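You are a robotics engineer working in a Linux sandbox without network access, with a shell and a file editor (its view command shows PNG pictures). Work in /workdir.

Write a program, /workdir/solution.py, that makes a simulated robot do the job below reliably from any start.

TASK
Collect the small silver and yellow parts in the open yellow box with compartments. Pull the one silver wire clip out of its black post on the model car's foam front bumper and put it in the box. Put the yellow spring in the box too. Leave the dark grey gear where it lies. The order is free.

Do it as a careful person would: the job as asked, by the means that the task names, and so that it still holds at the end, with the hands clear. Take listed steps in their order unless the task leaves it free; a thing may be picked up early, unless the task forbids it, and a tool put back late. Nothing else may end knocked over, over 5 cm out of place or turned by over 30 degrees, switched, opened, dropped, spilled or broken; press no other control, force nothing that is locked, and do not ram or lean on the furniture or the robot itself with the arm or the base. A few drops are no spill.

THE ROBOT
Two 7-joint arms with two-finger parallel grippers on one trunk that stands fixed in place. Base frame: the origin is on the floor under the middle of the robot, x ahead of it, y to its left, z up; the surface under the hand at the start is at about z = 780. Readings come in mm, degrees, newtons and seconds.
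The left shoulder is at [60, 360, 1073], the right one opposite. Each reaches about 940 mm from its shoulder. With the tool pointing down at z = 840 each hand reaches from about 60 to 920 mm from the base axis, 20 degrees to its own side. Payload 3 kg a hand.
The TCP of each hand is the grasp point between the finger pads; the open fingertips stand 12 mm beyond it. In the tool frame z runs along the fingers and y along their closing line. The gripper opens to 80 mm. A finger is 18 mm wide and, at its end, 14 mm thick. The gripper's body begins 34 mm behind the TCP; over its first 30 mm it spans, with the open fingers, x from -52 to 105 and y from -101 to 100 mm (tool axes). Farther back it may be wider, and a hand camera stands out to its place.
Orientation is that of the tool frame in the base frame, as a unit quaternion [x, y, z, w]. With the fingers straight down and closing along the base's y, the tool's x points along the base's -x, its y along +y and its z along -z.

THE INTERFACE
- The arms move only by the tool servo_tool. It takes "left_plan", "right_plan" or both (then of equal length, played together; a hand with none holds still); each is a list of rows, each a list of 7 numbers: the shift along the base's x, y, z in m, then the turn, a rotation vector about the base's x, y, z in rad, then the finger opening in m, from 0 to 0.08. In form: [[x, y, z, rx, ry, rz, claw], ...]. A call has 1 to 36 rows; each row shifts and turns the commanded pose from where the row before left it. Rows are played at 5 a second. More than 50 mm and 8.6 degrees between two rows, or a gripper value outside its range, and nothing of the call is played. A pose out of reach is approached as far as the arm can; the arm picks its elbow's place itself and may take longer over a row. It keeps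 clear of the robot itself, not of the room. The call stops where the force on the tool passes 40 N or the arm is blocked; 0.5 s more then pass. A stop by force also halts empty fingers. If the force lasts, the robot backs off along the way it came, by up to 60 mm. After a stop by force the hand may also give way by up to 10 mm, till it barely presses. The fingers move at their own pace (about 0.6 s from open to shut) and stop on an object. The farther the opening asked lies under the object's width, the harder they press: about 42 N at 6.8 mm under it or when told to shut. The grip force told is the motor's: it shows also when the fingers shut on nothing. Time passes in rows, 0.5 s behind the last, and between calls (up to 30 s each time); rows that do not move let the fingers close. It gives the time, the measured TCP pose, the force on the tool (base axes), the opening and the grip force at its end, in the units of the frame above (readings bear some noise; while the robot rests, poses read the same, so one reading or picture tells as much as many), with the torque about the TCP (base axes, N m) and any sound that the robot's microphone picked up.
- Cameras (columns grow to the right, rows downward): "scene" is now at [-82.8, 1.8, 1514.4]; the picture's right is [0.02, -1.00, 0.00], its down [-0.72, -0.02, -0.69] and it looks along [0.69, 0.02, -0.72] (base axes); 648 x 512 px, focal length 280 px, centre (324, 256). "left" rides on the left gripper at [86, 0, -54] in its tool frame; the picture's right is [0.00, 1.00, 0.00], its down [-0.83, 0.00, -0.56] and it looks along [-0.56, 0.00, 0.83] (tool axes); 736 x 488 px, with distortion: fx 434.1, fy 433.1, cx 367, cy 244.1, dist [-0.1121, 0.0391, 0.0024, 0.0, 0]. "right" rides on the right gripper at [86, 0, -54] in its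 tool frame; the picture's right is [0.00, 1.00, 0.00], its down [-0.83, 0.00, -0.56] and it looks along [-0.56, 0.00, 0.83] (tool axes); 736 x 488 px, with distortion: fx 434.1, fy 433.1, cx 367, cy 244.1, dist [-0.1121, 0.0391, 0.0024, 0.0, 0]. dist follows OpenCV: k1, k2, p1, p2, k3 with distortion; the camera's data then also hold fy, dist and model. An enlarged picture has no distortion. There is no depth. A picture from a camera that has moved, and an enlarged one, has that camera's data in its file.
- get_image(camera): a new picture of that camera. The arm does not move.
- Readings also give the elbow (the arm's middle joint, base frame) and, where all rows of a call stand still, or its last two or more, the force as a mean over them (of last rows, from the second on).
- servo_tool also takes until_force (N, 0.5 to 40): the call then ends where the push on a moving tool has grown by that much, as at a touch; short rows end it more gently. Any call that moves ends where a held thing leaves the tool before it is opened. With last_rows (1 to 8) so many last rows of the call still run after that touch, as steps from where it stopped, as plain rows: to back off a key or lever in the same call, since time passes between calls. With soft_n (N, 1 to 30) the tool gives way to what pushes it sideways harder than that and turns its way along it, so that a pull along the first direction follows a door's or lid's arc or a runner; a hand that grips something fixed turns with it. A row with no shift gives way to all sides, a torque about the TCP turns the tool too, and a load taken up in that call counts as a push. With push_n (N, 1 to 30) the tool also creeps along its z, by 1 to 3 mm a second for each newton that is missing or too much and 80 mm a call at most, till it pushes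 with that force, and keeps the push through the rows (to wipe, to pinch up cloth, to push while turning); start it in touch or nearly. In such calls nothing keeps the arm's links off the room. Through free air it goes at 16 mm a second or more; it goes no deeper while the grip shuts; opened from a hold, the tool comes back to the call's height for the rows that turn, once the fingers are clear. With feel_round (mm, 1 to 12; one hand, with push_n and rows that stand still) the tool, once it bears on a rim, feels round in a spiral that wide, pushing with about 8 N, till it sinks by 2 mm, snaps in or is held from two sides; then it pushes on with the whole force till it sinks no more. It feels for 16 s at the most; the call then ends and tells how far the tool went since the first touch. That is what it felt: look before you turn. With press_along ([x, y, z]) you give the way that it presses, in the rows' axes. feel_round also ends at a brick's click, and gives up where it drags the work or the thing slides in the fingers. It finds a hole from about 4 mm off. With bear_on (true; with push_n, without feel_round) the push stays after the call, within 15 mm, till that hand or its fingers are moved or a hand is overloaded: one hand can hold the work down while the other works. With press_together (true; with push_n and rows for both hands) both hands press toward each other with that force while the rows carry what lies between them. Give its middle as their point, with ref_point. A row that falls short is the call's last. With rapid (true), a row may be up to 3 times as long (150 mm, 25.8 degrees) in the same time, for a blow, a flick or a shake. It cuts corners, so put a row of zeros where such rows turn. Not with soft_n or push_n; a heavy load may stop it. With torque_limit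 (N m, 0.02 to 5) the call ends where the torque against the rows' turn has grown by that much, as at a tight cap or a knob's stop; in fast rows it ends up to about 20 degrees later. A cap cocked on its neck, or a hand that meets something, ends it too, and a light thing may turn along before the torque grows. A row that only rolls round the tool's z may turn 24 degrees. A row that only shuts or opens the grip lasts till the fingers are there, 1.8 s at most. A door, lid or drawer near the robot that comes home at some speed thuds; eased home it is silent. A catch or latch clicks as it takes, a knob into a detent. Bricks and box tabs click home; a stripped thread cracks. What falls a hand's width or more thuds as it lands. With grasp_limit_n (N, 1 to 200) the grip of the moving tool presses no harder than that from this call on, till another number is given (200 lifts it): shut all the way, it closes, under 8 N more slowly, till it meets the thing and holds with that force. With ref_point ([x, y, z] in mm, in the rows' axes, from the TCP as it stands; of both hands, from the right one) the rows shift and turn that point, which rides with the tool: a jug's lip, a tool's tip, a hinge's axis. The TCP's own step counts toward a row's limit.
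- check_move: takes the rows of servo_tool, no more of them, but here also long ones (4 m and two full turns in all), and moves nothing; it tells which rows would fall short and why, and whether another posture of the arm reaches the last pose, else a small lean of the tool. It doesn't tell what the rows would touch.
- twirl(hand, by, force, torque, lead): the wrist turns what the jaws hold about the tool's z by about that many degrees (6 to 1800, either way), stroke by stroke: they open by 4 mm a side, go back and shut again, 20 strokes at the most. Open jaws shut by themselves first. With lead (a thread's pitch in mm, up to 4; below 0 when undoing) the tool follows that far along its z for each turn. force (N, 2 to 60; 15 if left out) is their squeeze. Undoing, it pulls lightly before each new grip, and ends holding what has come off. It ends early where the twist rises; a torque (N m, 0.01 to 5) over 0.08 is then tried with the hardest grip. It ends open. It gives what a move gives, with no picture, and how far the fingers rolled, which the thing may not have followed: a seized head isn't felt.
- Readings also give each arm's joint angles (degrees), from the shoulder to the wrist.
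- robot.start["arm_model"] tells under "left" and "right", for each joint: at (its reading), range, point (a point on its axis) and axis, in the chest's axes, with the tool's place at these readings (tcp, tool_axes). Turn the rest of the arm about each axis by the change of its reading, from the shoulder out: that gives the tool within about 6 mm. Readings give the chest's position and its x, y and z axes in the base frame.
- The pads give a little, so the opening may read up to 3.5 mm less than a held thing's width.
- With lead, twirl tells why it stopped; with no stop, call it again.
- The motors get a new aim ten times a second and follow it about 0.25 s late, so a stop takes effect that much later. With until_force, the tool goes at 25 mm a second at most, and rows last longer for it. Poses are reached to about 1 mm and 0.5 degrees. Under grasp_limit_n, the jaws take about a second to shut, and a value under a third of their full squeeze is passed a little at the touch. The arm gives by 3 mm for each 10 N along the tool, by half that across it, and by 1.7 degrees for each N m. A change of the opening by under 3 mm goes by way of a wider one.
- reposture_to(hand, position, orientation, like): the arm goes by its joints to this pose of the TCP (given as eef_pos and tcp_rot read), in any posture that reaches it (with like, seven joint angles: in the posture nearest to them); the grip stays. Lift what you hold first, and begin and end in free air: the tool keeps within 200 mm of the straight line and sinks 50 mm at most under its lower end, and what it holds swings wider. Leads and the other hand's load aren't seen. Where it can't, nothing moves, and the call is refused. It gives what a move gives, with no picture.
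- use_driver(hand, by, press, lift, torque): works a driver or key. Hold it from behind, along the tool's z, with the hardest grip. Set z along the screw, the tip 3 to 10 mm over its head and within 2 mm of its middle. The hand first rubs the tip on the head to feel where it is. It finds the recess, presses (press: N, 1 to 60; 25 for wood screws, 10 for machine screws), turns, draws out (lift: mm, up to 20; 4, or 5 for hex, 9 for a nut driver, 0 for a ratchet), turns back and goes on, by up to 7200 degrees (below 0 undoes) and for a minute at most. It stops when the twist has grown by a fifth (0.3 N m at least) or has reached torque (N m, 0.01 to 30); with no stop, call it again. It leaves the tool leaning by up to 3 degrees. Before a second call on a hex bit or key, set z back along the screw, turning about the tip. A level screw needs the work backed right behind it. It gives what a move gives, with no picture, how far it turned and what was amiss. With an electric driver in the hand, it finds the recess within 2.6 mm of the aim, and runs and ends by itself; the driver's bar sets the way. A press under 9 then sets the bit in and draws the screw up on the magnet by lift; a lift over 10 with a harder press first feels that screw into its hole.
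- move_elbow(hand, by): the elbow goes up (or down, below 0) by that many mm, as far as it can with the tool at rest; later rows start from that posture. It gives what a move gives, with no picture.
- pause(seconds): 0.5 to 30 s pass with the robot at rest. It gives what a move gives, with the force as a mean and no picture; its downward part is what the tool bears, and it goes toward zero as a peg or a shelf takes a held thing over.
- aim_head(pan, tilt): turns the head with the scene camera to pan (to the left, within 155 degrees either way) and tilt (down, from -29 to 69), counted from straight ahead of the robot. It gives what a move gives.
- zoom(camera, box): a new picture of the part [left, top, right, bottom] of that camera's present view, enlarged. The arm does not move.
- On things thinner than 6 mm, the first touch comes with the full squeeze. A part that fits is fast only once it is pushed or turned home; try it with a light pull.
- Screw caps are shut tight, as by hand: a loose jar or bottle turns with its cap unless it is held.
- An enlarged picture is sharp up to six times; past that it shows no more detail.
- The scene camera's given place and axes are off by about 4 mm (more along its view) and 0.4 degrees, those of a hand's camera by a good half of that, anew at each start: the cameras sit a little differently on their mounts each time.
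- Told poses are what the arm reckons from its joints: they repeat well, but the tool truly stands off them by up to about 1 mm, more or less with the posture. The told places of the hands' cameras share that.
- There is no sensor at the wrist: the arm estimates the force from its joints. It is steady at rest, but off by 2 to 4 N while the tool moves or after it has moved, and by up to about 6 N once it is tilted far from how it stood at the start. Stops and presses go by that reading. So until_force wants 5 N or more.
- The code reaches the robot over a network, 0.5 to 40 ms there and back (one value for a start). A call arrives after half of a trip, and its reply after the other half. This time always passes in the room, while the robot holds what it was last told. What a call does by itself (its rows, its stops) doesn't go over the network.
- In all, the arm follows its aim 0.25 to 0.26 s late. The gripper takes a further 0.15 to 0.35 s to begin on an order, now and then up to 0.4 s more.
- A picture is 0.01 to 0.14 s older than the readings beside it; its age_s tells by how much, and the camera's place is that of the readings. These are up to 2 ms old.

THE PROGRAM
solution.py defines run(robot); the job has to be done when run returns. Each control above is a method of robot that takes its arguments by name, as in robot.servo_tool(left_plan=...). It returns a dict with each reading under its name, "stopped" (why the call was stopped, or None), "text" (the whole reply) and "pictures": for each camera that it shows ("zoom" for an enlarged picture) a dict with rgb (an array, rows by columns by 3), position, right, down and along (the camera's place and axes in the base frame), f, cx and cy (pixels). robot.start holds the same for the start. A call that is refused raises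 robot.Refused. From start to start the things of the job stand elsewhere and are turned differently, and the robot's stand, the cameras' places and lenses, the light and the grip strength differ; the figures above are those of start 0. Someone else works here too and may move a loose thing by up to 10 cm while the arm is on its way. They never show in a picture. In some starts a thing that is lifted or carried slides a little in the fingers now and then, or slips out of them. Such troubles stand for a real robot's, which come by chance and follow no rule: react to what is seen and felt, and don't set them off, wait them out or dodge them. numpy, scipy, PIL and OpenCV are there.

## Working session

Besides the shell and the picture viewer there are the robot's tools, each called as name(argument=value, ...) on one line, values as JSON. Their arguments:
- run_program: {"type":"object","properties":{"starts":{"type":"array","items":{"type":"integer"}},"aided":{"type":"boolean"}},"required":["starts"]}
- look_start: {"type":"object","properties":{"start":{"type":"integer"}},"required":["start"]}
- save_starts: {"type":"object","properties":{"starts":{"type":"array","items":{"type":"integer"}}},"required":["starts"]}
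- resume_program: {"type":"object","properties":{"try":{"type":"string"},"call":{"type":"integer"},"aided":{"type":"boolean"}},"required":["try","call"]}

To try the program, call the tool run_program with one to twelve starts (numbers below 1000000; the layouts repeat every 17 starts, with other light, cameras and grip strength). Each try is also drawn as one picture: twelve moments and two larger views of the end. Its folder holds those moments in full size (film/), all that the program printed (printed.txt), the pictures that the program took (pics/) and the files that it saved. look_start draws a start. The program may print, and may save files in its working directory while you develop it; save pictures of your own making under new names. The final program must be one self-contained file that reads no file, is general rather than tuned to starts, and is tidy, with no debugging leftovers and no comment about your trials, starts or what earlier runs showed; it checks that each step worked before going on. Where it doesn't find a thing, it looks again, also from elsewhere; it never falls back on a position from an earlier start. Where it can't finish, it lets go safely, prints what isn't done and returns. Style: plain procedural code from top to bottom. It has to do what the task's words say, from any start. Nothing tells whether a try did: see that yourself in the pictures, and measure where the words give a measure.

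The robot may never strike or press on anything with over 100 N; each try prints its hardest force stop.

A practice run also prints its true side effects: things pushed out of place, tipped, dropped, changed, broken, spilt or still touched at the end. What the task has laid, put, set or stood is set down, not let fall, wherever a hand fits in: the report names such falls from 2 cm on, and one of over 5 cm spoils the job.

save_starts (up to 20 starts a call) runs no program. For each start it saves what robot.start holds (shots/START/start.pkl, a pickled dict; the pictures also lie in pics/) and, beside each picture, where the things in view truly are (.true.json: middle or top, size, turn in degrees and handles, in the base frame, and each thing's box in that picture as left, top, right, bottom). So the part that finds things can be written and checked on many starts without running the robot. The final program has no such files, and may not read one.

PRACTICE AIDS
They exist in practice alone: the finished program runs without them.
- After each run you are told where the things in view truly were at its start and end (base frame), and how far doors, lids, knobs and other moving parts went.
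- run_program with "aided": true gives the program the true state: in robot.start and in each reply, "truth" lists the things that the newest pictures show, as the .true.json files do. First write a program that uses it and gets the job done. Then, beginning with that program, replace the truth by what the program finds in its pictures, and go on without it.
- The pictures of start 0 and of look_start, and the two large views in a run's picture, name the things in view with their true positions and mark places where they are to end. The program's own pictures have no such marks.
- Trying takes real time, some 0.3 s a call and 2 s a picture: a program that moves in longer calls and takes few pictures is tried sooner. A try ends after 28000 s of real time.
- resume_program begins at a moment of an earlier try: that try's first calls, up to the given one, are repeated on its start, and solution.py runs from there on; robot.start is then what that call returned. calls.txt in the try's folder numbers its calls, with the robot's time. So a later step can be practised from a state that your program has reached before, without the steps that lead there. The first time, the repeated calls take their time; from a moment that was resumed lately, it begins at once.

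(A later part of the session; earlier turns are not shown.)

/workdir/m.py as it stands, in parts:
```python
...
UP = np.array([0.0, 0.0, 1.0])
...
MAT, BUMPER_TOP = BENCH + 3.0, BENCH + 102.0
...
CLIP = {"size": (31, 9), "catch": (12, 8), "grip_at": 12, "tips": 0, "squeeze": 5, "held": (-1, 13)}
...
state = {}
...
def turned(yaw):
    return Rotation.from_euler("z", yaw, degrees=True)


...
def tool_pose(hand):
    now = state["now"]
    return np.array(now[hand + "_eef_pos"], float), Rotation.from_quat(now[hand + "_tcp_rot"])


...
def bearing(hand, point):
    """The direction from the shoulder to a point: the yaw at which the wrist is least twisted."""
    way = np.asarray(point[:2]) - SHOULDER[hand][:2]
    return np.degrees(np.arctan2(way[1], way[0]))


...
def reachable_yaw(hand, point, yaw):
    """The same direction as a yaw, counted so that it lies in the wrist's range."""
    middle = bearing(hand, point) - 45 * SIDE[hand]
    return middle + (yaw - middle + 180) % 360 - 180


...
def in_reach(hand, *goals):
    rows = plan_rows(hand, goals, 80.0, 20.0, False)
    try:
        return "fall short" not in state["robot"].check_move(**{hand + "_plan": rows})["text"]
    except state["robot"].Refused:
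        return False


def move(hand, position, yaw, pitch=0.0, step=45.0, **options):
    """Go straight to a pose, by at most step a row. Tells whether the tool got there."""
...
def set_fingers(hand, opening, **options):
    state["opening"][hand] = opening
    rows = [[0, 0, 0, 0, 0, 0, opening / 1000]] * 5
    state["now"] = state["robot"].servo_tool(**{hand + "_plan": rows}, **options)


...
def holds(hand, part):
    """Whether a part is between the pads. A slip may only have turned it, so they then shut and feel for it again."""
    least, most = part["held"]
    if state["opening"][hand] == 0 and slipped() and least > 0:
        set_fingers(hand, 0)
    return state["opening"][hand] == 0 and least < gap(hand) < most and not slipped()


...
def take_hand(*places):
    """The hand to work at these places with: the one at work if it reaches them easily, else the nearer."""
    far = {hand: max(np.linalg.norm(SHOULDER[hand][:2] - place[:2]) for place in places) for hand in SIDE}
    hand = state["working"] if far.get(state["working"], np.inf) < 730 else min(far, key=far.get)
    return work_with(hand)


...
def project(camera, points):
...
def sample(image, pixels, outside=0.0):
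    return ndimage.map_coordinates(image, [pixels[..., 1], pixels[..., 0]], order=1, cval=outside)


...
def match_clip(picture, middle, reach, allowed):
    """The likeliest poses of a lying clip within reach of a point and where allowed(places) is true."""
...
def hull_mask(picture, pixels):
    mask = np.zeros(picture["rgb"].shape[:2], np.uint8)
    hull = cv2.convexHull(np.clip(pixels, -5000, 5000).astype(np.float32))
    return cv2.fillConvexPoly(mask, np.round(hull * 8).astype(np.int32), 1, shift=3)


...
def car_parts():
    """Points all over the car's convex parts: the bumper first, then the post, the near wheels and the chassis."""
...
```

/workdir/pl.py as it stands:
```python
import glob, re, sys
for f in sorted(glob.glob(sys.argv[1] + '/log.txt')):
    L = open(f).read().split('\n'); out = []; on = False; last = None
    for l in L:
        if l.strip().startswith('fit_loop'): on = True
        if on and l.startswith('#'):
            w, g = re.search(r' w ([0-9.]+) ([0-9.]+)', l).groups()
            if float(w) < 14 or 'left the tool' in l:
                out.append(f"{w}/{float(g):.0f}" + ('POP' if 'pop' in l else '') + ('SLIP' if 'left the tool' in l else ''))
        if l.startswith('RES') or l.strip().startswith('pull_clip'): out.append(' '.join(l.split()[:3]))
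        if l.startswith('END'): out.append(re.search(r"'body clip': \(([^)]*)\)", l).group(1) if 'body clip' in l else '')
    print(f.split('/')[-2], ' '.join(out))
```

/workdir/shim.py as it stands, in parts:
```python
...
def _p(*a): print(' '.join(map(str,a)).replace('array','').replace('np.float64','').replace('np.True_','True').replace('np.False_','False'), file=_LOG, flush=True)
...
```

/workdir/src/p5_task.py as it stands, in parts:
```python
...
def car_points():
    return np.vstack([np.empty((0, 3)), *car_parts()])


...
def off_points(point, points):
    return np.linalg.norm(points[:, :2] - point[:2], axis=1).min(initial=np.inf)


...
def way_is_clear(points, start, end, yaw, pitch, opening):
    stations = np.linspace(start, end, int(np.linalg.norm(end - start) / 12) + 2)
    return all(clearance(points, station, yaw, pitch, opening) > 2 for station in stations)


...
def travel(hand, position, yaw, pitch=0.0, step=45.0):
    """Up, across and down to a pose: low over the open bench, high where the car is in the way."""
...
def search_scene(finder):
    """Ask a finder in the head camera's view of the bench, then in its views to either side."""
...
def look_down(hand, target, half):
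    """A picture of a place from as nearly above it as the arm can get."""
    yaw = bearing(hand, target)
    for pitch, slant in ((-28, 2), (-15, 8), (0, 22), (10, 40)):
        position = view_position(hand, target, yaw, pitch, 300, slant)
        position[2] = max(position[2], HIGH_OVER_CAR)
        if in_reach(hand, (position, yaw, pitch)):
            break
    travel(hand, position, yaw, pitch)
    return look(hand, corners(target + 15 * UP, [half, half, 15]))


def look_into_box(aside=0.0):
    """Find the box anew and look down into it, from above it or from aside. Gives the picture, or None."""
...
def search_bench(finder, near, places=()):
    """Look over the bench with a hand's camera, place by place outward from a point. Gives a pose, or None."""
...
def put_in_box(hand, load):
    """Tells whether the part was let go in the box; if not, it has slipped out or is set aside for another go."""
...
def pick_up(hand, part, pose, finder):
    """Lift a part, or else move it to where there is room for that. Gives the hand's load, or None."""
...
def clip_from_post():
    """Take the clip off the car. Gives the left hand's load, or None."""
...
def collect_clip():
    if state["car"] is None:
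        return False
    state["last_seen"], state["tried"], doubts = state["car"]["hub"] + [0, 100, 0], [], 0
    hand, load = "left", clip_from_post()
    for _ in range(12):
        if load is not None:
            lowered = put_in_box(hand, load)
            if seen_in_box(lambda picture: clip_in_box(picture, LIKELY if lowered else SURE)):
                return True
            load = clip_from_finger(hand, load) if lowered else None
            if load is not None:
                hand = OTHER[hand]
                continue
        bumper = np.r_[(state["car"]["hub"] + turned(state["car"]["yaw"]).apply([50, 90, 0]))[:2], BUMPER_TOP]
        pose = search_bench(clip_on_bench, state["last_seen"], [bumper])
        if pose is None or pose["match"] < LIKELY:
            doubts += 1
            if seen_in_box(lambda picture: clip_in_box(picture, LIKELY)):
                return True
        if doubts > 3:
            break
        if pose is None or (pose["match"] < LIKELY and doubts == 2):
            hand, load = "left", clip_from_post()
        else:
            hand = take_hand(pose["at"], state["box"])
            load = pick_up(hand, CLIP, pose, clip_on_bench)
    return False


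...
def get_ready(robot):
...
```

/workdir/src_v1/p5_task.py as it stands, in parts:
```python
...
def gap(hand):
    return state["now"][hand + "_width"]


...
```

run_program(starts=[0,1,19,15,25,29,37,5], aided=true)

```text
start 0: the program ran to its end; ended at 56 s after 40 calls; force stops 0; side effects: none; picture: runs/061_start0/film.png
truly, at the start (base frame, mm): front left body pad middle [740.0, 187.0, 922.0], turned to -0.0 degrees (shut -12.0, open 12.0); body clip middle [736.0, 187.0, 912.0], turned -90.0 degrees; parts tray middle [382.0, 7.0, 795.0], turned -89.0 degrees; shock spring middle [470.0, -110.0, 802.0], turned -90.0 degrees; rear left body pad middle [700.0, -284.0, 955.0], turned to -0.0 degrees (shut -12.0, open 12.0); rear left wheel nut middle [650.0, -226.0, 880.0], turned -90.0 degrees; rear left wheel hub middle [662.0, -226.0, 880.0], turned to 0.0 degrees (shut 0.0, open 360.0); rear left wheel middle [672.0, -226.0, 880.0], turned -90.0 degrees; rear left tyre warmer middle [671.0, -226.0, 879.0], turned -90.0 degrees; black battery plug middle [738.0, -54.0, 888.0], turned -90.0 degrees; black battery lead middle [786.0, -31.0, 923.0]; left battery strap middle [753.0, -115.0, 881.0], turned to -0.0 degrees (shut 0.0, open 100.0); motor fan rotor middle [729.0, 0.0, 876.0], turned to 0.0 degrees (shut 0.0, open 360.0); dusting brush middle [680.0, 390.0, 791.0], turned -4.0 degrees; battery pack middle [753.0, -120.0, 867.0], turned -90.0 degrees; front left wheel nut middle [650.0, 104.0, 880.0], turned -90.0 degrees
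truly, at the end (base frame, mm): front left body pad middle [740.0, 187.0, 922.0], turned to 2.8 degrees (shut -12.0, open 12.0); body clip middle [519.0, 120.0, 784.0], turned -78.0 degrees; parts tray middle [382.0, 7.0, 795.0], turned -89.0 degrees; shock spring middle [470.0, -110.0, 802.0], turned -90.0 degrees; socket screw middle [433.0, -42.0, 786.0], turned -84.0 degrees; socket screw middle [372.0, -18.0, 786.0], turned 72.0 degrees; socket screw middle [376.0, -49.0, 786.0], turned -73.0 degrees; socket screw middle [435.0, 15.0, 786.0], turned 93.0 degrees; socket screw middle [352.0, 34.0, 786.0], turned -23.0 degrees; socket screw middle [413.0, 67.0, 786.0], turned 22.0 degrees; pinion gear middle [410.0, -210.0, 787.0], turned -90.0 degrees; front left wheel nut middle [651.0, 104.0, 880.0], turned -90.0 degrees; front left wheel hub middle [662.0, 104.0, 880.0], turned to -0.0 degrees (shut 0.0, open 360.0); front left wheel middle [672.0, 104.0, 880.0], turned -90.0 degrees; front left tyre warmer middle [672.0, 104.0, 879.0], turned -90.0 degrees; rear left wheel nut middle [650.0, -226.0, 880.0], turned -90.0 degrees
truly, parts that move: front left body pad turns from -12 (shut) to 12 (open) degrees: -0 at the start, -0 to 2.8 on the way, 2.8 at the end; rear left body pad turns from -12 (shut) to 12 (open) degrees: -0 at the start, -0 to -0 on the way, -0 at the end; rear left wheel hub turns from 0 (shut) to 360 (open) degrees: 0 at the start, 0 to 0 on the way, 0 at the end; left battery strap turns from 0 (shut) to 100 (open) degrees: -0 at the start, -0 to -0 on the way, -0 at the end; motor fan rotor turns from 0 (shut) to 360 (open) degrees: 0 at the start, 0 to 0 on the way, -0 at the end; front left wheel hub turns from 0 (shut) to 360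 (open) degrees: -0 at the start, -0 to -0 on the way, -0 at the end; front left steering knuckle turns from -18 (shut) to 18 (open) degrees: 0 at the start, 0 to 0 on the way, 0 at the end; middle body pad turns from -4 (shut) to 44 (open) degrees: -0 at the start, -0 to -0 on the way, -0 at the end

start 1: the program ran to its end; ended at 52 s after 38 calls; force stops 0; side effects: none; picture: runs/061_start1/film.png
truly, at the start (base frame, mm): front left body pad middle [840.0, 87.0, 922.0], turned to -0.0 degrees (shut -12.0, open 12.0); body clip middle [836.0, 87.0, 912.0], turned -90.0 degrees; parts tray middle [479.0, 201.0, 795.0], turned 88.0 degrees; shock spring middle [570.0, -210.0, 802.0], turned -90.0 degrees; rear left body pad middle [800.0, -384.0, 955.0], turned to -0.0 degrees (shut -12.0, open 12.0); rear left wheel nut middle [750.0, -326.0, 880.0], turned -90.0 degrees; rear left wheel hub middle [762.0, -326.0, 880.0], turned to 0.0 degrees (shut 0.0, open 360.0); rear left wheel middle [772.0, -326.0, 880.0], turned -90.0 degrees; rear left tyre warmer middle [772.0, -326.0, 879.0], turned -90.0 degrees; black battery plug middle [839.0, -154.0, 888.0], turned -90.0 degrees; left battery strap middle [854.0, -215.0, 881.0], turned to -0.0 degrees (shut 0.0, open 100.0); black battery lead middle [886.0, -131.0, 923.0]; battery pack middle [854.0, -220.0, 867.0], turned -90.0 degrees; socket screw middle [491.0, 225.0, 786.0], turned -111.0 degrees; socket screw middle [507.0, 172.0, 786.0], turned 154.0 degrees; socket screw middle [489.0, 257.0, 786.0], turned 103.0 degrees
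truly, at the end (base frame, mm): front left body pad middle [840.0, 87.0, 922.0], turned to -0.2 degrees (shut -12.0, open 12.0); body clip middle [702.0, 124.0, 787.0], turned 109.0 degrees; parts tray middle [479.0, 201.0, 795.0], turned 88.0 degrees; shock spring middle [570.0, -210.0, 802.0], turned -90.0 degrees; socket screw middle [507.0, 172.0, 786.0], turned 154.0 degrees; socket screw middle [491.0, 225.0, 786.0], turned -111.0 degrees; socket screw middle [489.0, 257.0, 786.0], turned 103.0 degrees; socket screw middle [444.0, 143.0, 786.0], turned -161.0 degrees; socket screw middle [426.0, 196.0, 786.0], turned -90.0 degrees; socket screw middle [431.0, 253.0, 786.0], turned 93.0 degrees; front left wheel nut middle [750.0, 4.0, 880.0], turned -90.0 degrees; front left wheel hub middle [762.0, 4.0, 880.0], turned to -0.0 degrees (shut 0.0, open 360.0); front left wheel middle [772.0, 4.0, 880.0], turned -90.0 degrees; front left tyre warmer middle [771.0, 4.0, 879.0], turned -90.0 degrees; front left steering knuckle middle [782.0, 4.0, 882.0], turned to 0.0 degrees (shut -18.0, open 18.0); dusting brush middle [780.0, 290.0, 791.0], turned -4.0 degrees
truly, parts that move: front left body pad turns from -12 (shut) to 12 (open) degrees: -0 at the start, -0.2 to -0 on the way, -0.2 at the end; rear left body pad turns from -12 (shut) to 12 (open) degrees: -0 at the start, -0 to -0 on the way, -0 at the end; rear left wheel hub turns from 0 (shut) to 360 (open) degrees: 0 at the start, 0 to 0 on the way, 0 at the end; left battery strap turns from 0 (shut) to 100 (open) degrees: -0 at the start, -0 to -0 on the way, -0 at the end; motor fan rotor turns from 0 (shut) to 360 (open) degrees: 0 at the start, 0 to 0 on the way, 0 at the end; front left wheel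 hub turns from 0 (shut) to 360 (open) degrees: -0 at the start, -0 to -0 on the way, -0 at the end; front left steering knuckle turns from -18 (shut) to 18 (open) degrees: 0 at the start, 0 to 0 on the way, 0 at the end; middle body pad turns from -4 (shut) to 44 (open) degrees: -0 at the start, -0 to -0 on the way, -0 at the end

start 19: the program ran to its end; ended at 57 s after 44 calls; force stops 0; side effects: none; picture: runs/061_start19/film.png
truly, at the start (base frame, mm): front left body pad middle [790.0, 137.0, 922.0], turned to -0.0 degrees (shut -12.0, open 12.0); body clip middle [786.0, 137.0, 912.0], turned -90.0 degrees; parts tray middle [407.0, 228.0, 795.0], turned -42.0 degrees; shock spring middle [520.0, -160.0, 802.0], turned -90.0 degrees; rear left wheel nut middle [700.0, -276.0, 880.0], turned -90.0 degrees; rear left wheel hub middle [711.0, -276.0, 880.0], turned to 0.0 degrees (shut 0.0, open 360.0); rear left body pad middle [750.0, -334.0, 955.0], turned to -0.0 degrees (shut -12.0, open 12.0); rear left wheel middle [722.0, -276.0, 880.0], turned -90.0 degrees; rear left tyre warmer middle [721.0, -276.0, 879.0], turned -90.0 degrees; front left wheel nut middle [700.0, 54.0, 880.0], turned -90.0 degrees; black battery plug middle [788.0, -104.0, 888.0], turned -90.0 degrees; front left wheel hub middle [712.0, 54.0, 880.0], turned to -0.0 degrees (shut 0.0, open 360.0); front left wheel middle [722.0, 54.0, 880.0], turned -90.0 degrees; motor fan rotor middle [779.0, -50.0, 876.0], turned to 0.0 degrees (shut 0.0, open 360.0); front left tyre warmer middle [722.0, 54.0, 879.0], turned -90.0 degrees; front left steering knuckle middle [732.0, 54.0, 882.0], turned to 0.0 degrees (shut -18.0, open 18.0)
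truly, at the end (base frame, mm): front left body pad middle [790.0, 137.0, 922.0], turned to -2.0 degrees (shut -12.0, open 12.0); body clip middle [425.0, 171.0, 785.0], turned -134.0 degrees; parts tray middle [407.0, 228.0, 795.0], turned -42.0 degrees; shock spring middle [520.0, -160.0, 802.0], turned -90.0 degrees; socket screw middle [418.0, 204.0, 786.0], turned 119.0 degrees; socket screw middle [444.0, 185.0, 786.0], turned -26.0 degrees; socket screw middle [477.0, 232.0, 786.0], turned -37.0 degrees; socket screw middle [438.0, 272.0, 786.0], turned 140.0 degrees; socket screw middle [367.0, 224.0, 786.0], turned 24.0 degrees; socket screw middle [385.0, 292.0, 786.0], turned 69.0 degrees; front left wheel nut middle [700.0, 54.0, 880.0], turned -90.0 degrees; front left wheel hub middle [712.0, 54.0, 880.0], turned to -0.0 degrees (shut 0.0, open 360.0); front left wheel middle [722.0, 54.0, 880.0], turned -90.0 degrees; front left tyre warmer middle [722.0, 54.0, 879.0], turned -90.0 degrees; front left steering knuckle middle [732.0, 54.0, 882.0], turned to 0.0 degrees (shut -18.0, open 18.0); dusting brush middle [730.0, 340.0, 791.0], turned -4.0 degrees
truly, parts that move: front left body pad turns from -12 (shut) to 12 (open) degrees: -0 at the start, -3.2 to -0 on the way, -2 at the end; rear left wheel hub turns from 0 (shut) to 360 (open) degrees: 0 at the start, 0 to 0 on the way, 0 at the end; rear left body pad turns from -12 (shut) to 12 (open) degrees: -0 at the start, -0 to -0 on the way, -0 at the end; front left wheel hub turns from 0 (shut) to 360 (open) degrees: -0 at the start, -0 to -0 on the way, -0 at the end; motor fan rotor turns from 0 (shut) to 360 (open) degrees: 0 at the start, 0 to 0 on the way, 0 at the end; front left steering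 knuckle turns from -18 (shut) to 18 (open) degrees: 0 at the start, 0 to 0 on the way, 0 at the end; middle body pad turns from -4 (shut) to 44 (open) degrees: -0 at the start, -0 to -0 on the way, -0 at the end; car power button slides from 0 (shut) to 2 (open) mm: -0 at the start, -0 to -0 on the way, -0 at the end

start 15: the program ran to its end; ended at 58 s after 40 calls; force stops 0; side effects: none; picture: runs/061_start15/film.png
truly, at the start (base frame, mm): front left body pad middle [790.0, 137.0, 922.0], turned to -0.0 degrees (shut -12.0, open 12.0); body clip middle [786.0, 137.0, 912.0], turned -90.0 degrees; parts tray middle [389.0, 187.0, 795.0], turned -39.0 degrees; shock spring middle [520.0, -160.0, 802.0], turned -90.0 degrees; front left wheel nut middle [700.0, 54.0, 880.0], turned -90.0 degrees; rear left wheel nut middle [700.0, -276.0, 880.0], turned -90.0 degrees; front left wheel hub middle [712.0, 54.0, 880.0], turned to -0.0 degrees (shut 0.0, open 360.0); rear left wheel hub middle [711.0, -276.0, 880.0], turned to 0.0 degrees (shut 0.0, open 360.0); front left wheel middle [722.0, 54.0, 880.0], turned -90.0 degrees; rear left wheel middle [722.0, -276.0, 880.0], turned -90.0 degrees; front left tyre warmer middle [722.0, 54.0, 879.0], turned -90.0 degrees; black battery plug middle [788.0, -104.0, 888.0], turned -90.0 degrees; front left steering knuckle middle [732.0, 54.0, 882.0], turned to 0.0 degrees (shut -18.0, open 18.0); rear left tyre warmer middle [721.0, -276.0, 879.0], turned -90.0 degrees; motor fan rotor middle [779.0, -50.0, 876.0], turned to 0.0 degrees (shut 0.0, open 360.0); socket screw middle [459.0, 194.0, 786.0], turned -34.0 degrees
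truly, at the end (base frame, mm): front left body pad middle [790.0, 137.0, 922.0], turned to 1.6 degrees (shut -12.0, open 12.0); body clip middle [604.0, -9.0, 786.0], turned 89.0 degrees; parts tray middle [389.0, 187.0, 795.0], turned -39.0 degrees; shock spring middle [520.0, -160.0, 802.0], turned -90.0 degrees; socket screw middle [428.0, 146.0, 786.0], turned -23.0 degrees; socket screw middle [401.0, 163.0, 786.0], turned 122.0 degrees; socket screw middle [459.0, 194.0, 786.0], turned -34.0 degrees; socket screw middle [417.0, 233.0, 786.0], turned 143.0 degrees; socket screw middle [349.0, 181.0, 786.0], turned 27.0 degrees; socket screw middle [364.0, 249.0, 786.0], turned 72.0 degrees; front left wheel nut middle [700.0, 54.0, 880.0], turned -90.0 degrees; front left wheel hub middle [712.0, 54.0, 880.0], turned to -0.0 degrees (shut 0.0, open 360.0); front left wheel middle [722.0, 54.0, 880.0], turned -90.0 degrees; front left tyre warmer middle [722.0, 54.0, 879.0], turned -90.0 degrees; front left steering knuckle middle [732.0, 54.0, 882.0], turned to 0.0 degrees (shut -18.0, open 18.0); hex driver middle [697.0, -584.0, 792.0], turned 4.0 degrees
truly, parts that move: front left body pad turns from -12 (shut) to 12 (open) degrees: -0 at the start, -0 to 1.7 on the way, 1.6 at the end; front left wheel hub turns from 0 (shut) to 360 (open) degrees: -0 at the start, -0 to -0 on the way, -0 at the end; rear left wheel hub turns from 0 (shut) to 360 (open) degrees: 0 at the start, 0 to 0 on the way, 0 at the end; front left steering knuckle turns from -18 (shut) to 18 (open) degrees: 0 at the start, 0 to 0 on the way, 0 at the end; motor fan rotor turns from 0 (shut) to 360 (open) degrees: 0 at the start, 0 to 0 on the way, 0 at the end; middle body pad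 turns from -4 (shut) to 44 (open) degrees: -0 at the start, -0 to -0 on the way, -0 at the end; car power button slides from 0 (shut) to 2 (open) mm: -0 at the start, -0 to -0 on the way, -0 at the end; front right body pad turns from -12 (shut) to 12 (open) degrees: -0 at the start, -0 to -0 on the way, -0 at the end

start 25: the program ran to its end; ended at 58 s after 40 calls; force stops 0; side effects: none; picture: runs/061_start25/film.png
truly, at the start (base frame, mm): front left body pad middle [790.0, 137.0, 922.0], turned to -0.0 degrees (shut -12.0, open 12.0); body clip middle [786.0, 137.0, 912.0], turned -90.0 degrees; parts tray middle [351.0, 63.0, 795.0], turned -159.0 degrees; shock spring middle [520.0, -160.0, 802.0], turned -90.0 degrees; rear left wheel nut middle [700.0, -276.0, 880.0], turned -90.0 degrees; rear left body pad middle [750.0, -334.0, 955.0], turned to -0.0 degrees (shut -12.0, open 12.0); rear left wheel hub middle [711.0, -276.0, 880.0], turned to 0.0 degrees (shut 0.0, open 360.0); rear left wheel middle [722.0, -276.0, 880.0], turned -90.0 degrees; rear left tyre warmer middle [721.0, -276.0, 879.0], turned -90.0 degrees; black battery plug middle [788.0, -104.0, 888.0], turned -90.0 degrees; left battery strap middle [803.0, -165.0, 881.0], turned to -0.0 degrees (shut 0.0, open 100.0); black battery lead middle [836.0, -81.0, 923.0]; motor fan rotor middle [779.0, -50.0, 876.0], turned to 0.0 degrees (shut 0.0, open 360.0); battery pack middle [803.0, -170.0, 867.0], turned -90.0 degrees; front left wheel nut middle [700.0, 54.0, 880.0], turned -90.0 degrees; front left wheel hub middle [712.0, 54.0, 880.0], turned to -0.0 degrees (shut 0.0, open 360.0)
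truly, at the end (base frame, mm): front left body pad middle [790.0, 137.0, 922.0], turned to 0.8 degrees (shut -12.0, open 12.0); body clip middle [397.0, 125.0, 785.0], turned -3.0 degrees; parts tray middle [351.0, 63.0, 795.0], turned -159.0 degrees; shock spring middle [520.0, -160.0, 802.0], turned -90.0 degrees; socket screw middle [376.0, 16.0, 786.0], turned 23.0 degrees; socket screw middle [418.0, 54.0, 786.0], turned -48.0 degrees; socket screw middle [325.0, 64.0, 786.0], turned 2.0 degrees; socket screw middle [366.0, 100.0, 786.0], turned -93.0 degrees; socket screw middle [323.0, -1.0, 786.0], turned -154.0 degrees; socket screw middle [296.0, 50.0, 786.0], turned -143.0 degrees; front left wheel nut middle [700.0, 54.0, 880.0], turned -90.0 degrees; front left wheel hub middle [712.0, 54.0, 880.0], turned to -0.0 degrees (shut 0.0, open 360.0); front left wheel middle [722.0, 54.0, 880.0], turned -90.0 degrees; front left tyre warmer middle [722.0, 54.0, 879.0], turned -90.0 degrees; front left steering knuckle middle [732.0, 54.0, 882.0], turned to 0.0 degrees (shut -18.0, open 18.0); pinion gear middle [460.0, -260.0, 787.0], turned -90.0 degrees
truly, parts that move: front left body pad turns from -12 (shut) to 12 (open) degrees: -0 at the start, -0 to 1 on the way, 0.8 at the end; rear left body pad turns from -12 (shut) to 12 (open) degrees: -0 at the start, -0 to -0 on the way, -0 at the end; rear left wheel hub turns from 0 (shut) to 360 (open) degrees: 0 at the start, 0 to 0 on the way, 0 at the end; left battery strap turns from 0 (shut) to 100 (open) degrees: -0 at the start, -0 to -0 on the way, -0 at the end; motor fan rotor turns from 0 (shut) to 360 (open) degrees: 0 at the start, 0 to 0 on the way, 0 at the end; front left wheel hub turns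 from 0 (shut) to 360 (open) degrees: -0 at the start, -0 to -0 on the way, -0 at the end; front left steering knuckle turns from -18 (shut) to 18 (open) degrees: 0 at the start, 0 to 0 on the way, 0 at the end; middle body pad turns from -4 (shut) to 44 (open) degrees: -0 at the start, -0 to -0 on the way, -0 at the end

start 29: the program ran to its end; ended at 69 s after 45 calls; force stops 0; side effects: none; picture: runs/061_start29/film.png
truly, at the start (base frame, mm): front left body pad middle [790.0, 87.0, 922.0], turned to -0.0 degrees (shut -12.0, open 12.0); body clip middle [786.0, 87.0, 912.0], turned -90.0 degrees; parts tray middle [428.0, -19.0, 795.0], turned -13.0 degrees; shock spring middle [520.0, -210.0, 802.0], turned -90.0 degrees; socket screw middle [487.0, 19.0, 786.0], turned -8.0 degrees; socket screw middle [433.0, 34.0, 786.0], turned 169.0 degrees; front left wheel nut middle [700.0, 4.0, 880.0], turned -90.0 degrees; front left wheel hub middle [712.0, 4.0, 880.0], turned to -0.0 degrees (shut 0.0, open 360.0); front left wheel middle [722.0, 4.0, 880.0], turned -90.0 degrees; front left tyre warmer middle [722.0, 4.0, 879.0], turned -90.0 degrees; front left steering knuckle middle [732.0, 4.0, 882.0], turned to 0.0 degrees (shut -18.0, open 18.0); socket screw middle [481.0, -39.0, 786.0], turned 3.0 degrees; socket screw middle [449.0, -35.0, 786.0], turned 149.0 degrees; rear left wheel nut middle [700.0, -326.0, 880.0], turned -90.0 degrees; rear left body pad middle [750.0, -384.0, 955.0], turned to -0.0 degrees (shut -12.0, open 12.0); rear left wheel hub middle [711.0, -326.0, 880.0], turned to 0.0 degrees (shut 0.0, open 360.0)
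truly, at the end (base frame, mm): front left body pad middle [790.0, 87.0, 922.0], turned to 0.6 degrees (shut -12.0, open 12.0); body clip middle [466.0, -62.0, 785.0], turned 168.0 degrees; parts tray middle [428.0, -19.0, 795.0], turned -13.0 degrees; shock spring middle [520.0, -210.0, 802.0], turned -90.0 degrees; socket screw middle [449.0, -35.0, 786.0], turned 149.0 degrees; socket screw middle [481.0, -39.0, 786.0], turned 3.0 degrees; socket screw middle [395.0, -42.0, 786.0], turned 54.0 degrees; socket screw middle [487.0, 19.0, 786.0], turned -8.0 degrees; socket screw middle [433.0, 34.0, 786.0], turned 169.0 degrees; socket screw middle [377.0, 26.0, 786.0], turned 99.0 degrees; front left wheel nut middle [700.0, 4.0, 880.0], turned -90.0 degrees; front left wheel middle [722.0, 4.0, 880.0], turned -90.0 degrees; front left tyre warmer middle [721.0, 4.0, 879.0], turned -90.0 degrees; front left steering knuckle middle [732.0, 4.0, 882.0], turned to 0.0 degrees (shut -18.0, open 18.0); pinion gear middle [460.0, -310.0, 787.0], turned -90.0 degrees; motor fan rotor middle [779.0, -100.0, 876.0], turned to 0.0 degrees (shut 0.0, open 360.0)
truly, parts that move: front left body pad turns from -12 (shut) to 12 (open) degrees: -0 at the start, -0 to 0.6 on the way, 0.6 at the end; front left wheel hub turns from 0 (shut) to 360 (open) degrees: -0 at the start, -0 to -0 on the way, -0 at the end; front left steering knuckle turns from -18 (shut) to 18 (open) degrees: 0 at the start, 0 to 0 on the way, 0 at the end; rear left body pad turns from -12 (shut) to 12 (open) degrees: -0 at the start, -0 to -0 on the way, -0 at the end; rear left wheel hub turns from 0 (shut) to 360 (open) degrees: 0 at the start, 0 to 0 on the way, 0 at the end; left battery strap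 turns from 0 (shut) to 100 (open) degrees: -0 at the start, -0 to -0 on the way, -0 at the end; motor fan rotor turns from 0 (shut) to 360 (open) degrees: 0 at the start, 0 to 0 on the way, 0 at the end; car power button slides from 0 (shut) to 2 (open) mm: -0 at the start, -0 to -0 on the way, -0 at the end

start 37: the program ran to its end; ended at 73 s after 45 calls; force stops 0; side effects: none; picture: runs/061_start37/film.png
truly, at the start (base frame, mm): front left body pad middle [840.0, 137.0, 922.0], turned to -0.0 degrees (shut -12.0, open 12.0); parts tray middle [416.0, -99.0, 795.0], turned -144.0 degrees; shock spring middle [570.0, -160.0, 802.0], turned -90.0 degrees; rear left wheel nut middle [750.0, -276.0, 880.0], turned -90.0 degrees; rear left wheel hub middle [761.0, -276.0, 880.0], turned to 0.0 degrees (shut 0.0, open 360.0); rear left body pad middle [800.0, -334.0, 955.0], turned to -0.0 degrees (shut -12.0, open 12.0); rear left wheel middle [772.0, -276.0, 880.0], turned -90.0 degrees; rear left tyre warmer middle [771.0, -276.0, 879.0], turned -90.0 degrees; pinion gear middle [510.0, -260.0, 787.0], turned -90.0 degrees; dry grass stalk middle [697.0, -348.0, 784.0], turned -112.0 degrees; leaf crumb middle [765.0, -246.0, 784.0], turned -112.0 degrees; leaf crumb middle [771.0, -287.0, 784.0], turned -112.0 degrees; left battery strap middle [853.0, -165.0, 881.0], turned to -0.0 degrees (shut 0.0, open 100.0); front left wheel nut middle [750.0, 54.0, 880.0], turned -90.0 degrees; dusting brush middle [780.0, 340.0, 791.0], turned -4.0 degrees; black battery plug middle [838.0, -104.0, 888.0], turned -90.0 degrees
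truly, at the end (base frame, mm): front left body pad middle [840.0, 137.0, 922.0], turned to -0.5 degrees (shut -12.0, open 12.0); body clip middle [371.0, -95.0, 785.0], turned 127.0 degrees; parts tray middle [416.0, -99.0, 795.0], turned -144.0 degrees; shock spring middle [570.0, -160.0, 802.0], turned -90.0 degrees; socket screw middle [453.0, -138.0, 786.0], turned 38.0 degrees; socket screw middle [405.0, -168.0, 786.0], turned -139.0 degrees; socket screw middle [390.0, -105.0, 786.0], turned 17.0 degrees; socket screw middle [483.0, -91.0, 786.0], turned -33.0 degrees; socket screw middle [366.0, -126.0, 786.0], turned -128.0 degrees; socket screw middle [421.0, -59.0, 786.0], turned -78.0 degrees; pinion gear middle [510.0, -260.0, 787.0], turned -90.0 degrees; front left wheel nut middle [750.0, 54.0, 880.0], turned -90.0 degrees; rear left tyre warmer middle [771.0, -276.0, 879.0], turned -90.0 degrees; front left wheel hub middle [762.0, 54.0, 880.0], turned to -0.0 degrees (shut 0.0, open 360.0); front left wheel middle [772.0, 54.0, 880.0], turned -90.0 degrees; front left tyre warmer middle [772.0, 54.0, 879.0], turned -90.0 degrees
truly, parts that move: front left body pad turns from -12 (shut) to 12 (open) degrees: -0 at the start, -0.5 to -0 on the way, -0.5 at the end; rear left wheel hub turns from 0 (shut) to 360 (open) degrees: 0 at the start, 0 to 0 on the way, 0 at the end; rear left body pad turns from -12 (shut) to 12 (open) degrees: -0 at the start, -0 to -0 on the way, -0 at the end; left battery strap turns from 0 (shut) to 100 (open) degrees: -0 at the start, -0 to -0 on the way, -0 at the end; motor fan rotor turns from 0 (shut) to 360 (open) degrees: 0 at the start, 0 to 0 on the way, 0 at the end; front left wheel hub turns from 0 (shut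) to 360 (open) degrees: -0 at the start, -0 to -0 on the way, -0 at the end; front left steering knuckle turns from -18 (shut) to 18 (open) degrees: 0 at the start, 0 to 0 on the way, 0 at the end; front right steering knuckle turns from -18 (shut) to 18 (open) degrees: -0 at the start, -0 to -0 on the way, -0 at the end

start 5: the program ran to its end; ended at 71 s after 45 calls; force stops 0; side effects: none; picture: runs/061_start5/film.png
truly, at the start (base frame, mm): front left body pad middle [790.0, 137.0, 922.0], turned to -0.0 degrees (shut -12.0, open 12.0); body clip middle [786.0, 137.0, 912.0], turned -90.0 degrees; parts tray middle [342.0, -80.0, 795.0], turned -154.0 degrees; shock spring middle [520.0, -160.0, 802.0], turned -90.0 degrees; rear left wheel nut middle [700.0, -276.0, 880.0], turned -90.0 degrees; rear left wheel hub middle [711.0, -276.0, 880.0], turned to 0.0 degrees (shut 0.0, open 360.0); rear left wheel middle [722.0, -276.0, 880.0], turned -90.0 degrees; rear left tyre warmer middle [721.0, -276.0, 879.0], turned -90.0 degrees; black battery plug middle [788.0, -104.0, 888.0], turned -90.0 degrees; left battery strap middle [803.0, -165.0, 881.0], turned to -0.0 degrees (shut 0.0, open 100.0); battery pack middle [803.0, -170.0, 867.0], turned -90.0 degrees; motor fan rotor middle [779.0, -50.0, 876.0], turned to 0.0 degrees (shut 0.0, open 360.0); black battery lead middle [836.0, -81.0, 923.0]; leaf crumb middle [715.0, -246.0, 784.0], turned -112.0 degrees; pinion gear middle [460.0, -260.0, 787.0], turned -90.0 degrees; leaf crumb middle [721.0, -287.0, 784.0], turned -112.0 degrees
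truly, at the end (base frame, mm): front left body pad middle [790.0, 137.0, 922.0], turned to 2.2 degrees (shut -12.0, open 12.0); body clip middle [300.0, -67.0, 785.0], turned 115.0 degrees; parts tray middle [342.0, -80.0, 795.0], turned -154.0 degrees; shock spring middle [520.0, -160.0, 802.0], turned -90.0 degrees; socket screw middle [372.0, -124.0, 786.0], turned 28.0 degrees; socket screw middle [320.0, -146.0, 786.0], turned -149.0 degrees; socket screw middle [410.0, -83.0, 786.0], turned -43.0 degrees; socket screw middle [316.0, -81.0, 786.0], turned 7.0 degrees; socket screw middle [354.0, -41.0, 786.0], turned -88.0 degrees; socket screw middle [288.0, -97.0, 786.0], turned -138.0 degrees; pinion gear middle [460.0, -260.0, 787.0], turned -90.0 degrees; front left wheel nut middle [700.0, 54.0, 880.0], turned -90.0 degrees; hex driver middle [697.0, -584.0, 792.0], turned 4.0 degrees; hex driver middle [700.0, -552.0, 792.0], turned 1.0 degrees; front left wheel hub middle [712.0, 54.0, 880.0], turned to -0.0 degrees (shut 0.0, open 360.0); hex driver middle [703.0, -520.0, 792.0], turned -2.0 degrees
truly, parts that move: front left body pad turns from -12 (shut) to 12 (open) degrees: -0 at the start, -0 to 2.2 on the way, 2.2 at the end; rear left wheel hub turns from 0 (shut) to 360 (open) degrees: 0 at the start, 0 to 0 on the way, 0 at the end; left battery strap turns from 0 (shut) to 100 (open) degrees: -0 at the start, -0 to -0 on the way, -0 at the end; motor fan rotor turns from 0 (shut) to 360 (open) degrees: 0 at the start, 0 to 0 on the way, -0 at the end; front left wheel hub turns from 0 (shut) to 360 (open) degrees: -0 at the start, -0 to -0 on the way, -0 at the end; front left steering knuckle turns from -18 (shut) to 18 (open) degrees: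 0 at the start, 0 to 0 on the way, 0 at the end; front right body pad turns from -12 (shut) to 12 (open) degrees: -0 at the start, -0 to -0 on the way, -0 at the end; car power button slides from 0 (shut) to 2 (open) mm: -0 at the start, -0 to -0 on the way, -0 at the end
```

```bash
cd /workdir && cp final_v8.py solution.py; python3 pl.py 'runs/061_*'
```

```text
061_start0 9.0/8 9.0/8POP 9.0/8 9.0/8 9.0/8 9.0/8 9.0/8 pull_clip -> True RES pulled True 0.0/0SLIP 0.0/0 RES put False [519.0, 120.0, 784.0], -78.0, 112, [775.0, 793.0]
061_start1 9.0/9 9.0/9POP 9.0/9 9.0/9 9.0/9 9.0/9 0.0/4SLIP pull_clip -> True RES pulled True 0.3/0 RES put False [702.0, 124.0, 787.0], 109.0, 112, [778.0, 796.0]
061_start15 8.7/17 8.7/18POP 8.7/18 8.7/17 8.7/17 8.7/18 8.7/17 pull_clip -> True RES pulled True 2.1/1SLIP 0.0/29 RES put False [604.0, -9.0, 786.0], 89.0, 121, [774.0, 799.0]
061_start19 9.4/8 9.0/7POP 9.0/8 9.0/7 9.0/7 9.0/7 9.0/7 pull_clip -> True RES pulled True 9.0/7 9.0/8 9.0/7 RES put True [425.0, 171.0, 785.0], -134.0, 81, [777.0, 792.0]
061_start25 9.1/8 9.1/8POP 9.1/7 9.1/8 9.1/8 9.1/8 9.1/8 pull_clip -> True RES pulled True 0.0/0SLIP 0.0/0 RES put False [397.0, 125.0, 785.0], -3.0, 81, [777.0, 792.0]
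061_start29 8.8/18 8.8/18POP 8.8/18 8.8/18 8.8/18 8.8/18 8.8/17 pull_clip -> True RES pulled True 8.8/17 8.8/18 8.8/17 RES put True [466.0, -62.0, 785.0], 168.0, 80, [778.0, 791.0]
061_start37 8.9/10 8.9/10POP 8.9/10 8.9/10 8.9/10 8.9/10 8.9/10 pull_clip -> True RES pulled True 8.9/10 8.9/10 8.9/10 RES put True [371.0, -95.0, 785.0], 127.0, 81, [777.0, 792.0]
061_start5 8.6/19 8.6/19POP 8.6/19 8.6/19 8.6/19 8.6/19 8.6/19 pull_clip -> True RES pulled True 8.6/19 8.6/20 8.6/19 RES put True [300.0, -67.0, 785.0], 115.0, 81, [777.0, 792.0]
```

```bash
cd /workdir && cat > t28.py <<'EOF'
import json, cv2, numpy as np, m
def load(p):
    d = json.load(open(p.replace('.png', '.json')))
    d = {k: (np.array(v, float) if isinstance(v, list) else v) for k, v in d.items()}
    d['rgb'] = cv2.imread(p)[..., ::-1].copy()
    return d
pic = load('runs/050_start61/pics/045_zoom.png')
hub = np.array([700, 4, 880.])
m.state.update(car={'hub': hub, 'yaw': 0.0}, box=np.array([391, 5, 128.]))
place = np.r_[hub[:2] + [50, 90], m.MAT]
print('camera', pic['position'], 'slant', np.degrees(np.arctan2(np.linalg.norm((place - pic['position'])[:2]), pic['position'][2] - place[2])))
bumper, *others = [m.hull_mask(pic, m.project(pic, part)) for part in m.car_parts()]
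shown = 1 - np.max([bumper, *others], 0)
for q in m.match_clip(pic, place, 100, lambda pl: m.sample(shown, m.project(pic, pl)) > 0)[:4]: print(q)
im = pic['rgb'].copy(); im[shown == 0] = im[shown == 0] // 2 + np.array([90, 0, 0], np.uint8)
cv2.imwrite('v/shown.png', im[..., ::-1])
EOF
python3 t28.py
```

```text
camera [ 495.    35.3 1060.2] slant 43.349113183091596
{'at': array([762. ,  80.4, 783. ]), 'yaw': np.float64(150.0), 'high_at': np.float64(9.0), 'match': np.float64(0.931547999382019)}
{'at': array([777.2, 121.2, 783. ]), 'yaw': np.float64(192.0), 'high_at': np.float64(9.0), 'match': np.float64(0.23648397624492645)}
{'at': array([738.4, 146.8, 783. ]), 'yaw': np.float64(210.0), 'high_at': np.float64(9.0), 'match': np.float64(0.13379792869091034)}
{'at': array([690.4,  64.4, 783. ]), 'yaw': np.float64(12.0), 'high_at': np.float64(9.0), 'match': np.float64(0.12348728626966476)}
```

View /workdir/v/shown.png

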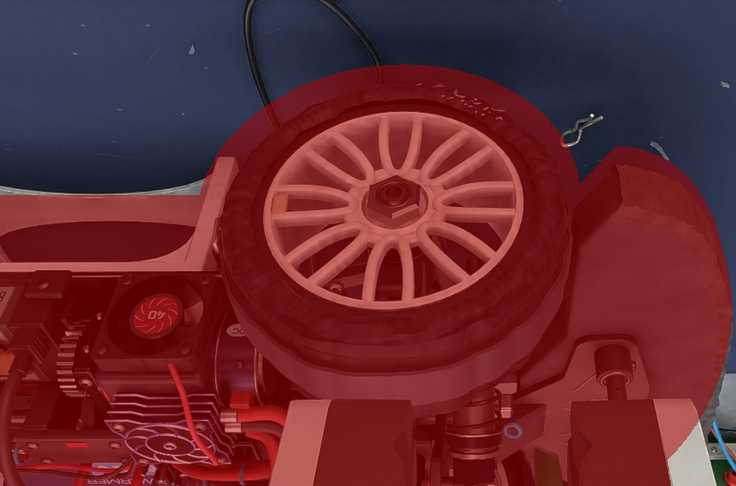

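```bash
cd /workdir && python3 - <<'EOF'
def sub(path, a, b):
    s = open(path).read(); assert s.count(a) == 1, (path, a, s.count(a)); open(path, 'w').write(s.replace(a, b))
sub('src/p5_task.py', '''    """A picture of a place from as nearly above it as the arm can get."""
    yaw = bearing(hand, target)
    for pitch, slant in ((-28, 2), (-15, 8), (0, 22), (10, 40)):
''', '''    """A picture of a place from as nearly above it as the arm can get, or from aside if the car overhangs it."""
    yaw = bearing(hand, target)
    overhung = target[2] <= MAT and off_points(target, car_points()) < 10
    for pitch, slant in ((10, 45),) if overhung else ((-28, 2), (-15, 8), (0, 22), (10, 40)):
''')
sub('src/p5_task.py', '''        bumper = np.r_[(state["car"]["hub"] + turned(state["car"]["yaw"]).apply([50, 90, 0]))[:2], BUMPER_TOP]
        pose = search_bench(clip_on_bench, state["last_seen"], [bumper])
''', '''        bumper = (state["car"]["hub"] + turned(state["car"]["yaw"]).apply([50, 90, 0]))[:2]
        pose = search_bench(clip_on_bench, state["last_seen"], [np.r_[bumper, BUMPER_TOP], np.r_[bumper, MAT]])
''')
EOF
cat > e_under.py <<'EOF'
def true_of(name):
    return np.array(_T[name][0])
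def lay(hand, rng):
    hub = state["car"]["hub"]; car = car_points()
    for _ in range(4000):
        rel = np.array([rng.uniform(5, 110), rng.uniform(50, 135)])
        depth = 1 - np.hypot((rel[0] - 146) / 148, (rel[1] - 78) / 62)
        if depth < 0.12: continue
        at = np.r_[hub[:2] + rel, MAT + 32]
        way = rng.uniform(-90, 0); yaw = reachable_yaw(hand, at, way + 180); pitch = -48
        lead = turned(way).apply([-90, 0, 0.])
        if not way_is_clear(car, at, at + lead, yaw, pitch, 24) or not way_is_clear(car, at + lead, at + lead + 180 * UP, yaw, pitch, 24): continue
        if not in_reach(hand, (at + lead + 150 * UP, yaw, pitch), (at + lead, yaw, pitch), (at, yaw, pitch)): continue
        travel(hand, at + lead, yaw, pitch); move(hand, at, yaw, pitch, 8, until_force=8)
        set_fingers(hand, 20)
        move(hand, at + lead + 4 * UP, yaw, pitch, 15)
        return
def run(robot):
    get_ready(robot); state["car"] = search_scene(find_car); look_into_box()
    rng = np.random.default_rng(int(abs(state["box"][0]) * 1000))
    state["tried"] = []; hand = "left"; load = clip_from_post(); hub = state["car"]["hub"]
    bumper = (hub + [50, 90, 0])[:2]
    for k in range(3):
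        kind = 'laid'
        if load and holds(hand, load): lay(hand, rng)
        else: kind = 'slipped'
        state["last_seen"] = hub + [0, 100, 0]
        look_down(hand, np.r_[bumper, MAT], 110)
        _p('CASE', kind, true_of('body clip') - hub * [1, 1, 0], _T['body clip'][1:3])
        for n in range(7):
            pose = search_bench(clip_on_bench, state["last_seen"], [np.r_[bumper, BUMPER_TOP], np.r_[bumper, MAT]])
            if pose is None: _p('RES not found'); return
            err = pose['at'] - true_of('body clip')
            hand = take_hand(pose["at"], state["box"]); _G[0] = None; load = pick_up(hand, CLIP, pose, clip_on_bench)
            _p('RES', err[:2], round(pose['match'], 2), hand, _G[0], load is not None, true_of('body clip') - hub * [1, 1, 0], _T['body clip'][1:3])
            if load is not None: break
            if _G[0] is None and n > 0: return
        else: return
    put_in_box(hand, load)
_G = [None]; _close_on = close_on
def close_on(hand, part, grasp):
    _close_on(hand, part, grasp); _G[0] = (grasp['kind'], round(grasp['opening']), 'lead' * int(grasp['lead'].any()), 'gap', gap(hand), 'dz', round(tool_pose(hand)[0][2] - grasp['position'][2], 1))
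EOF
./mk.sh e_under.py
```

```text
(no output)
```

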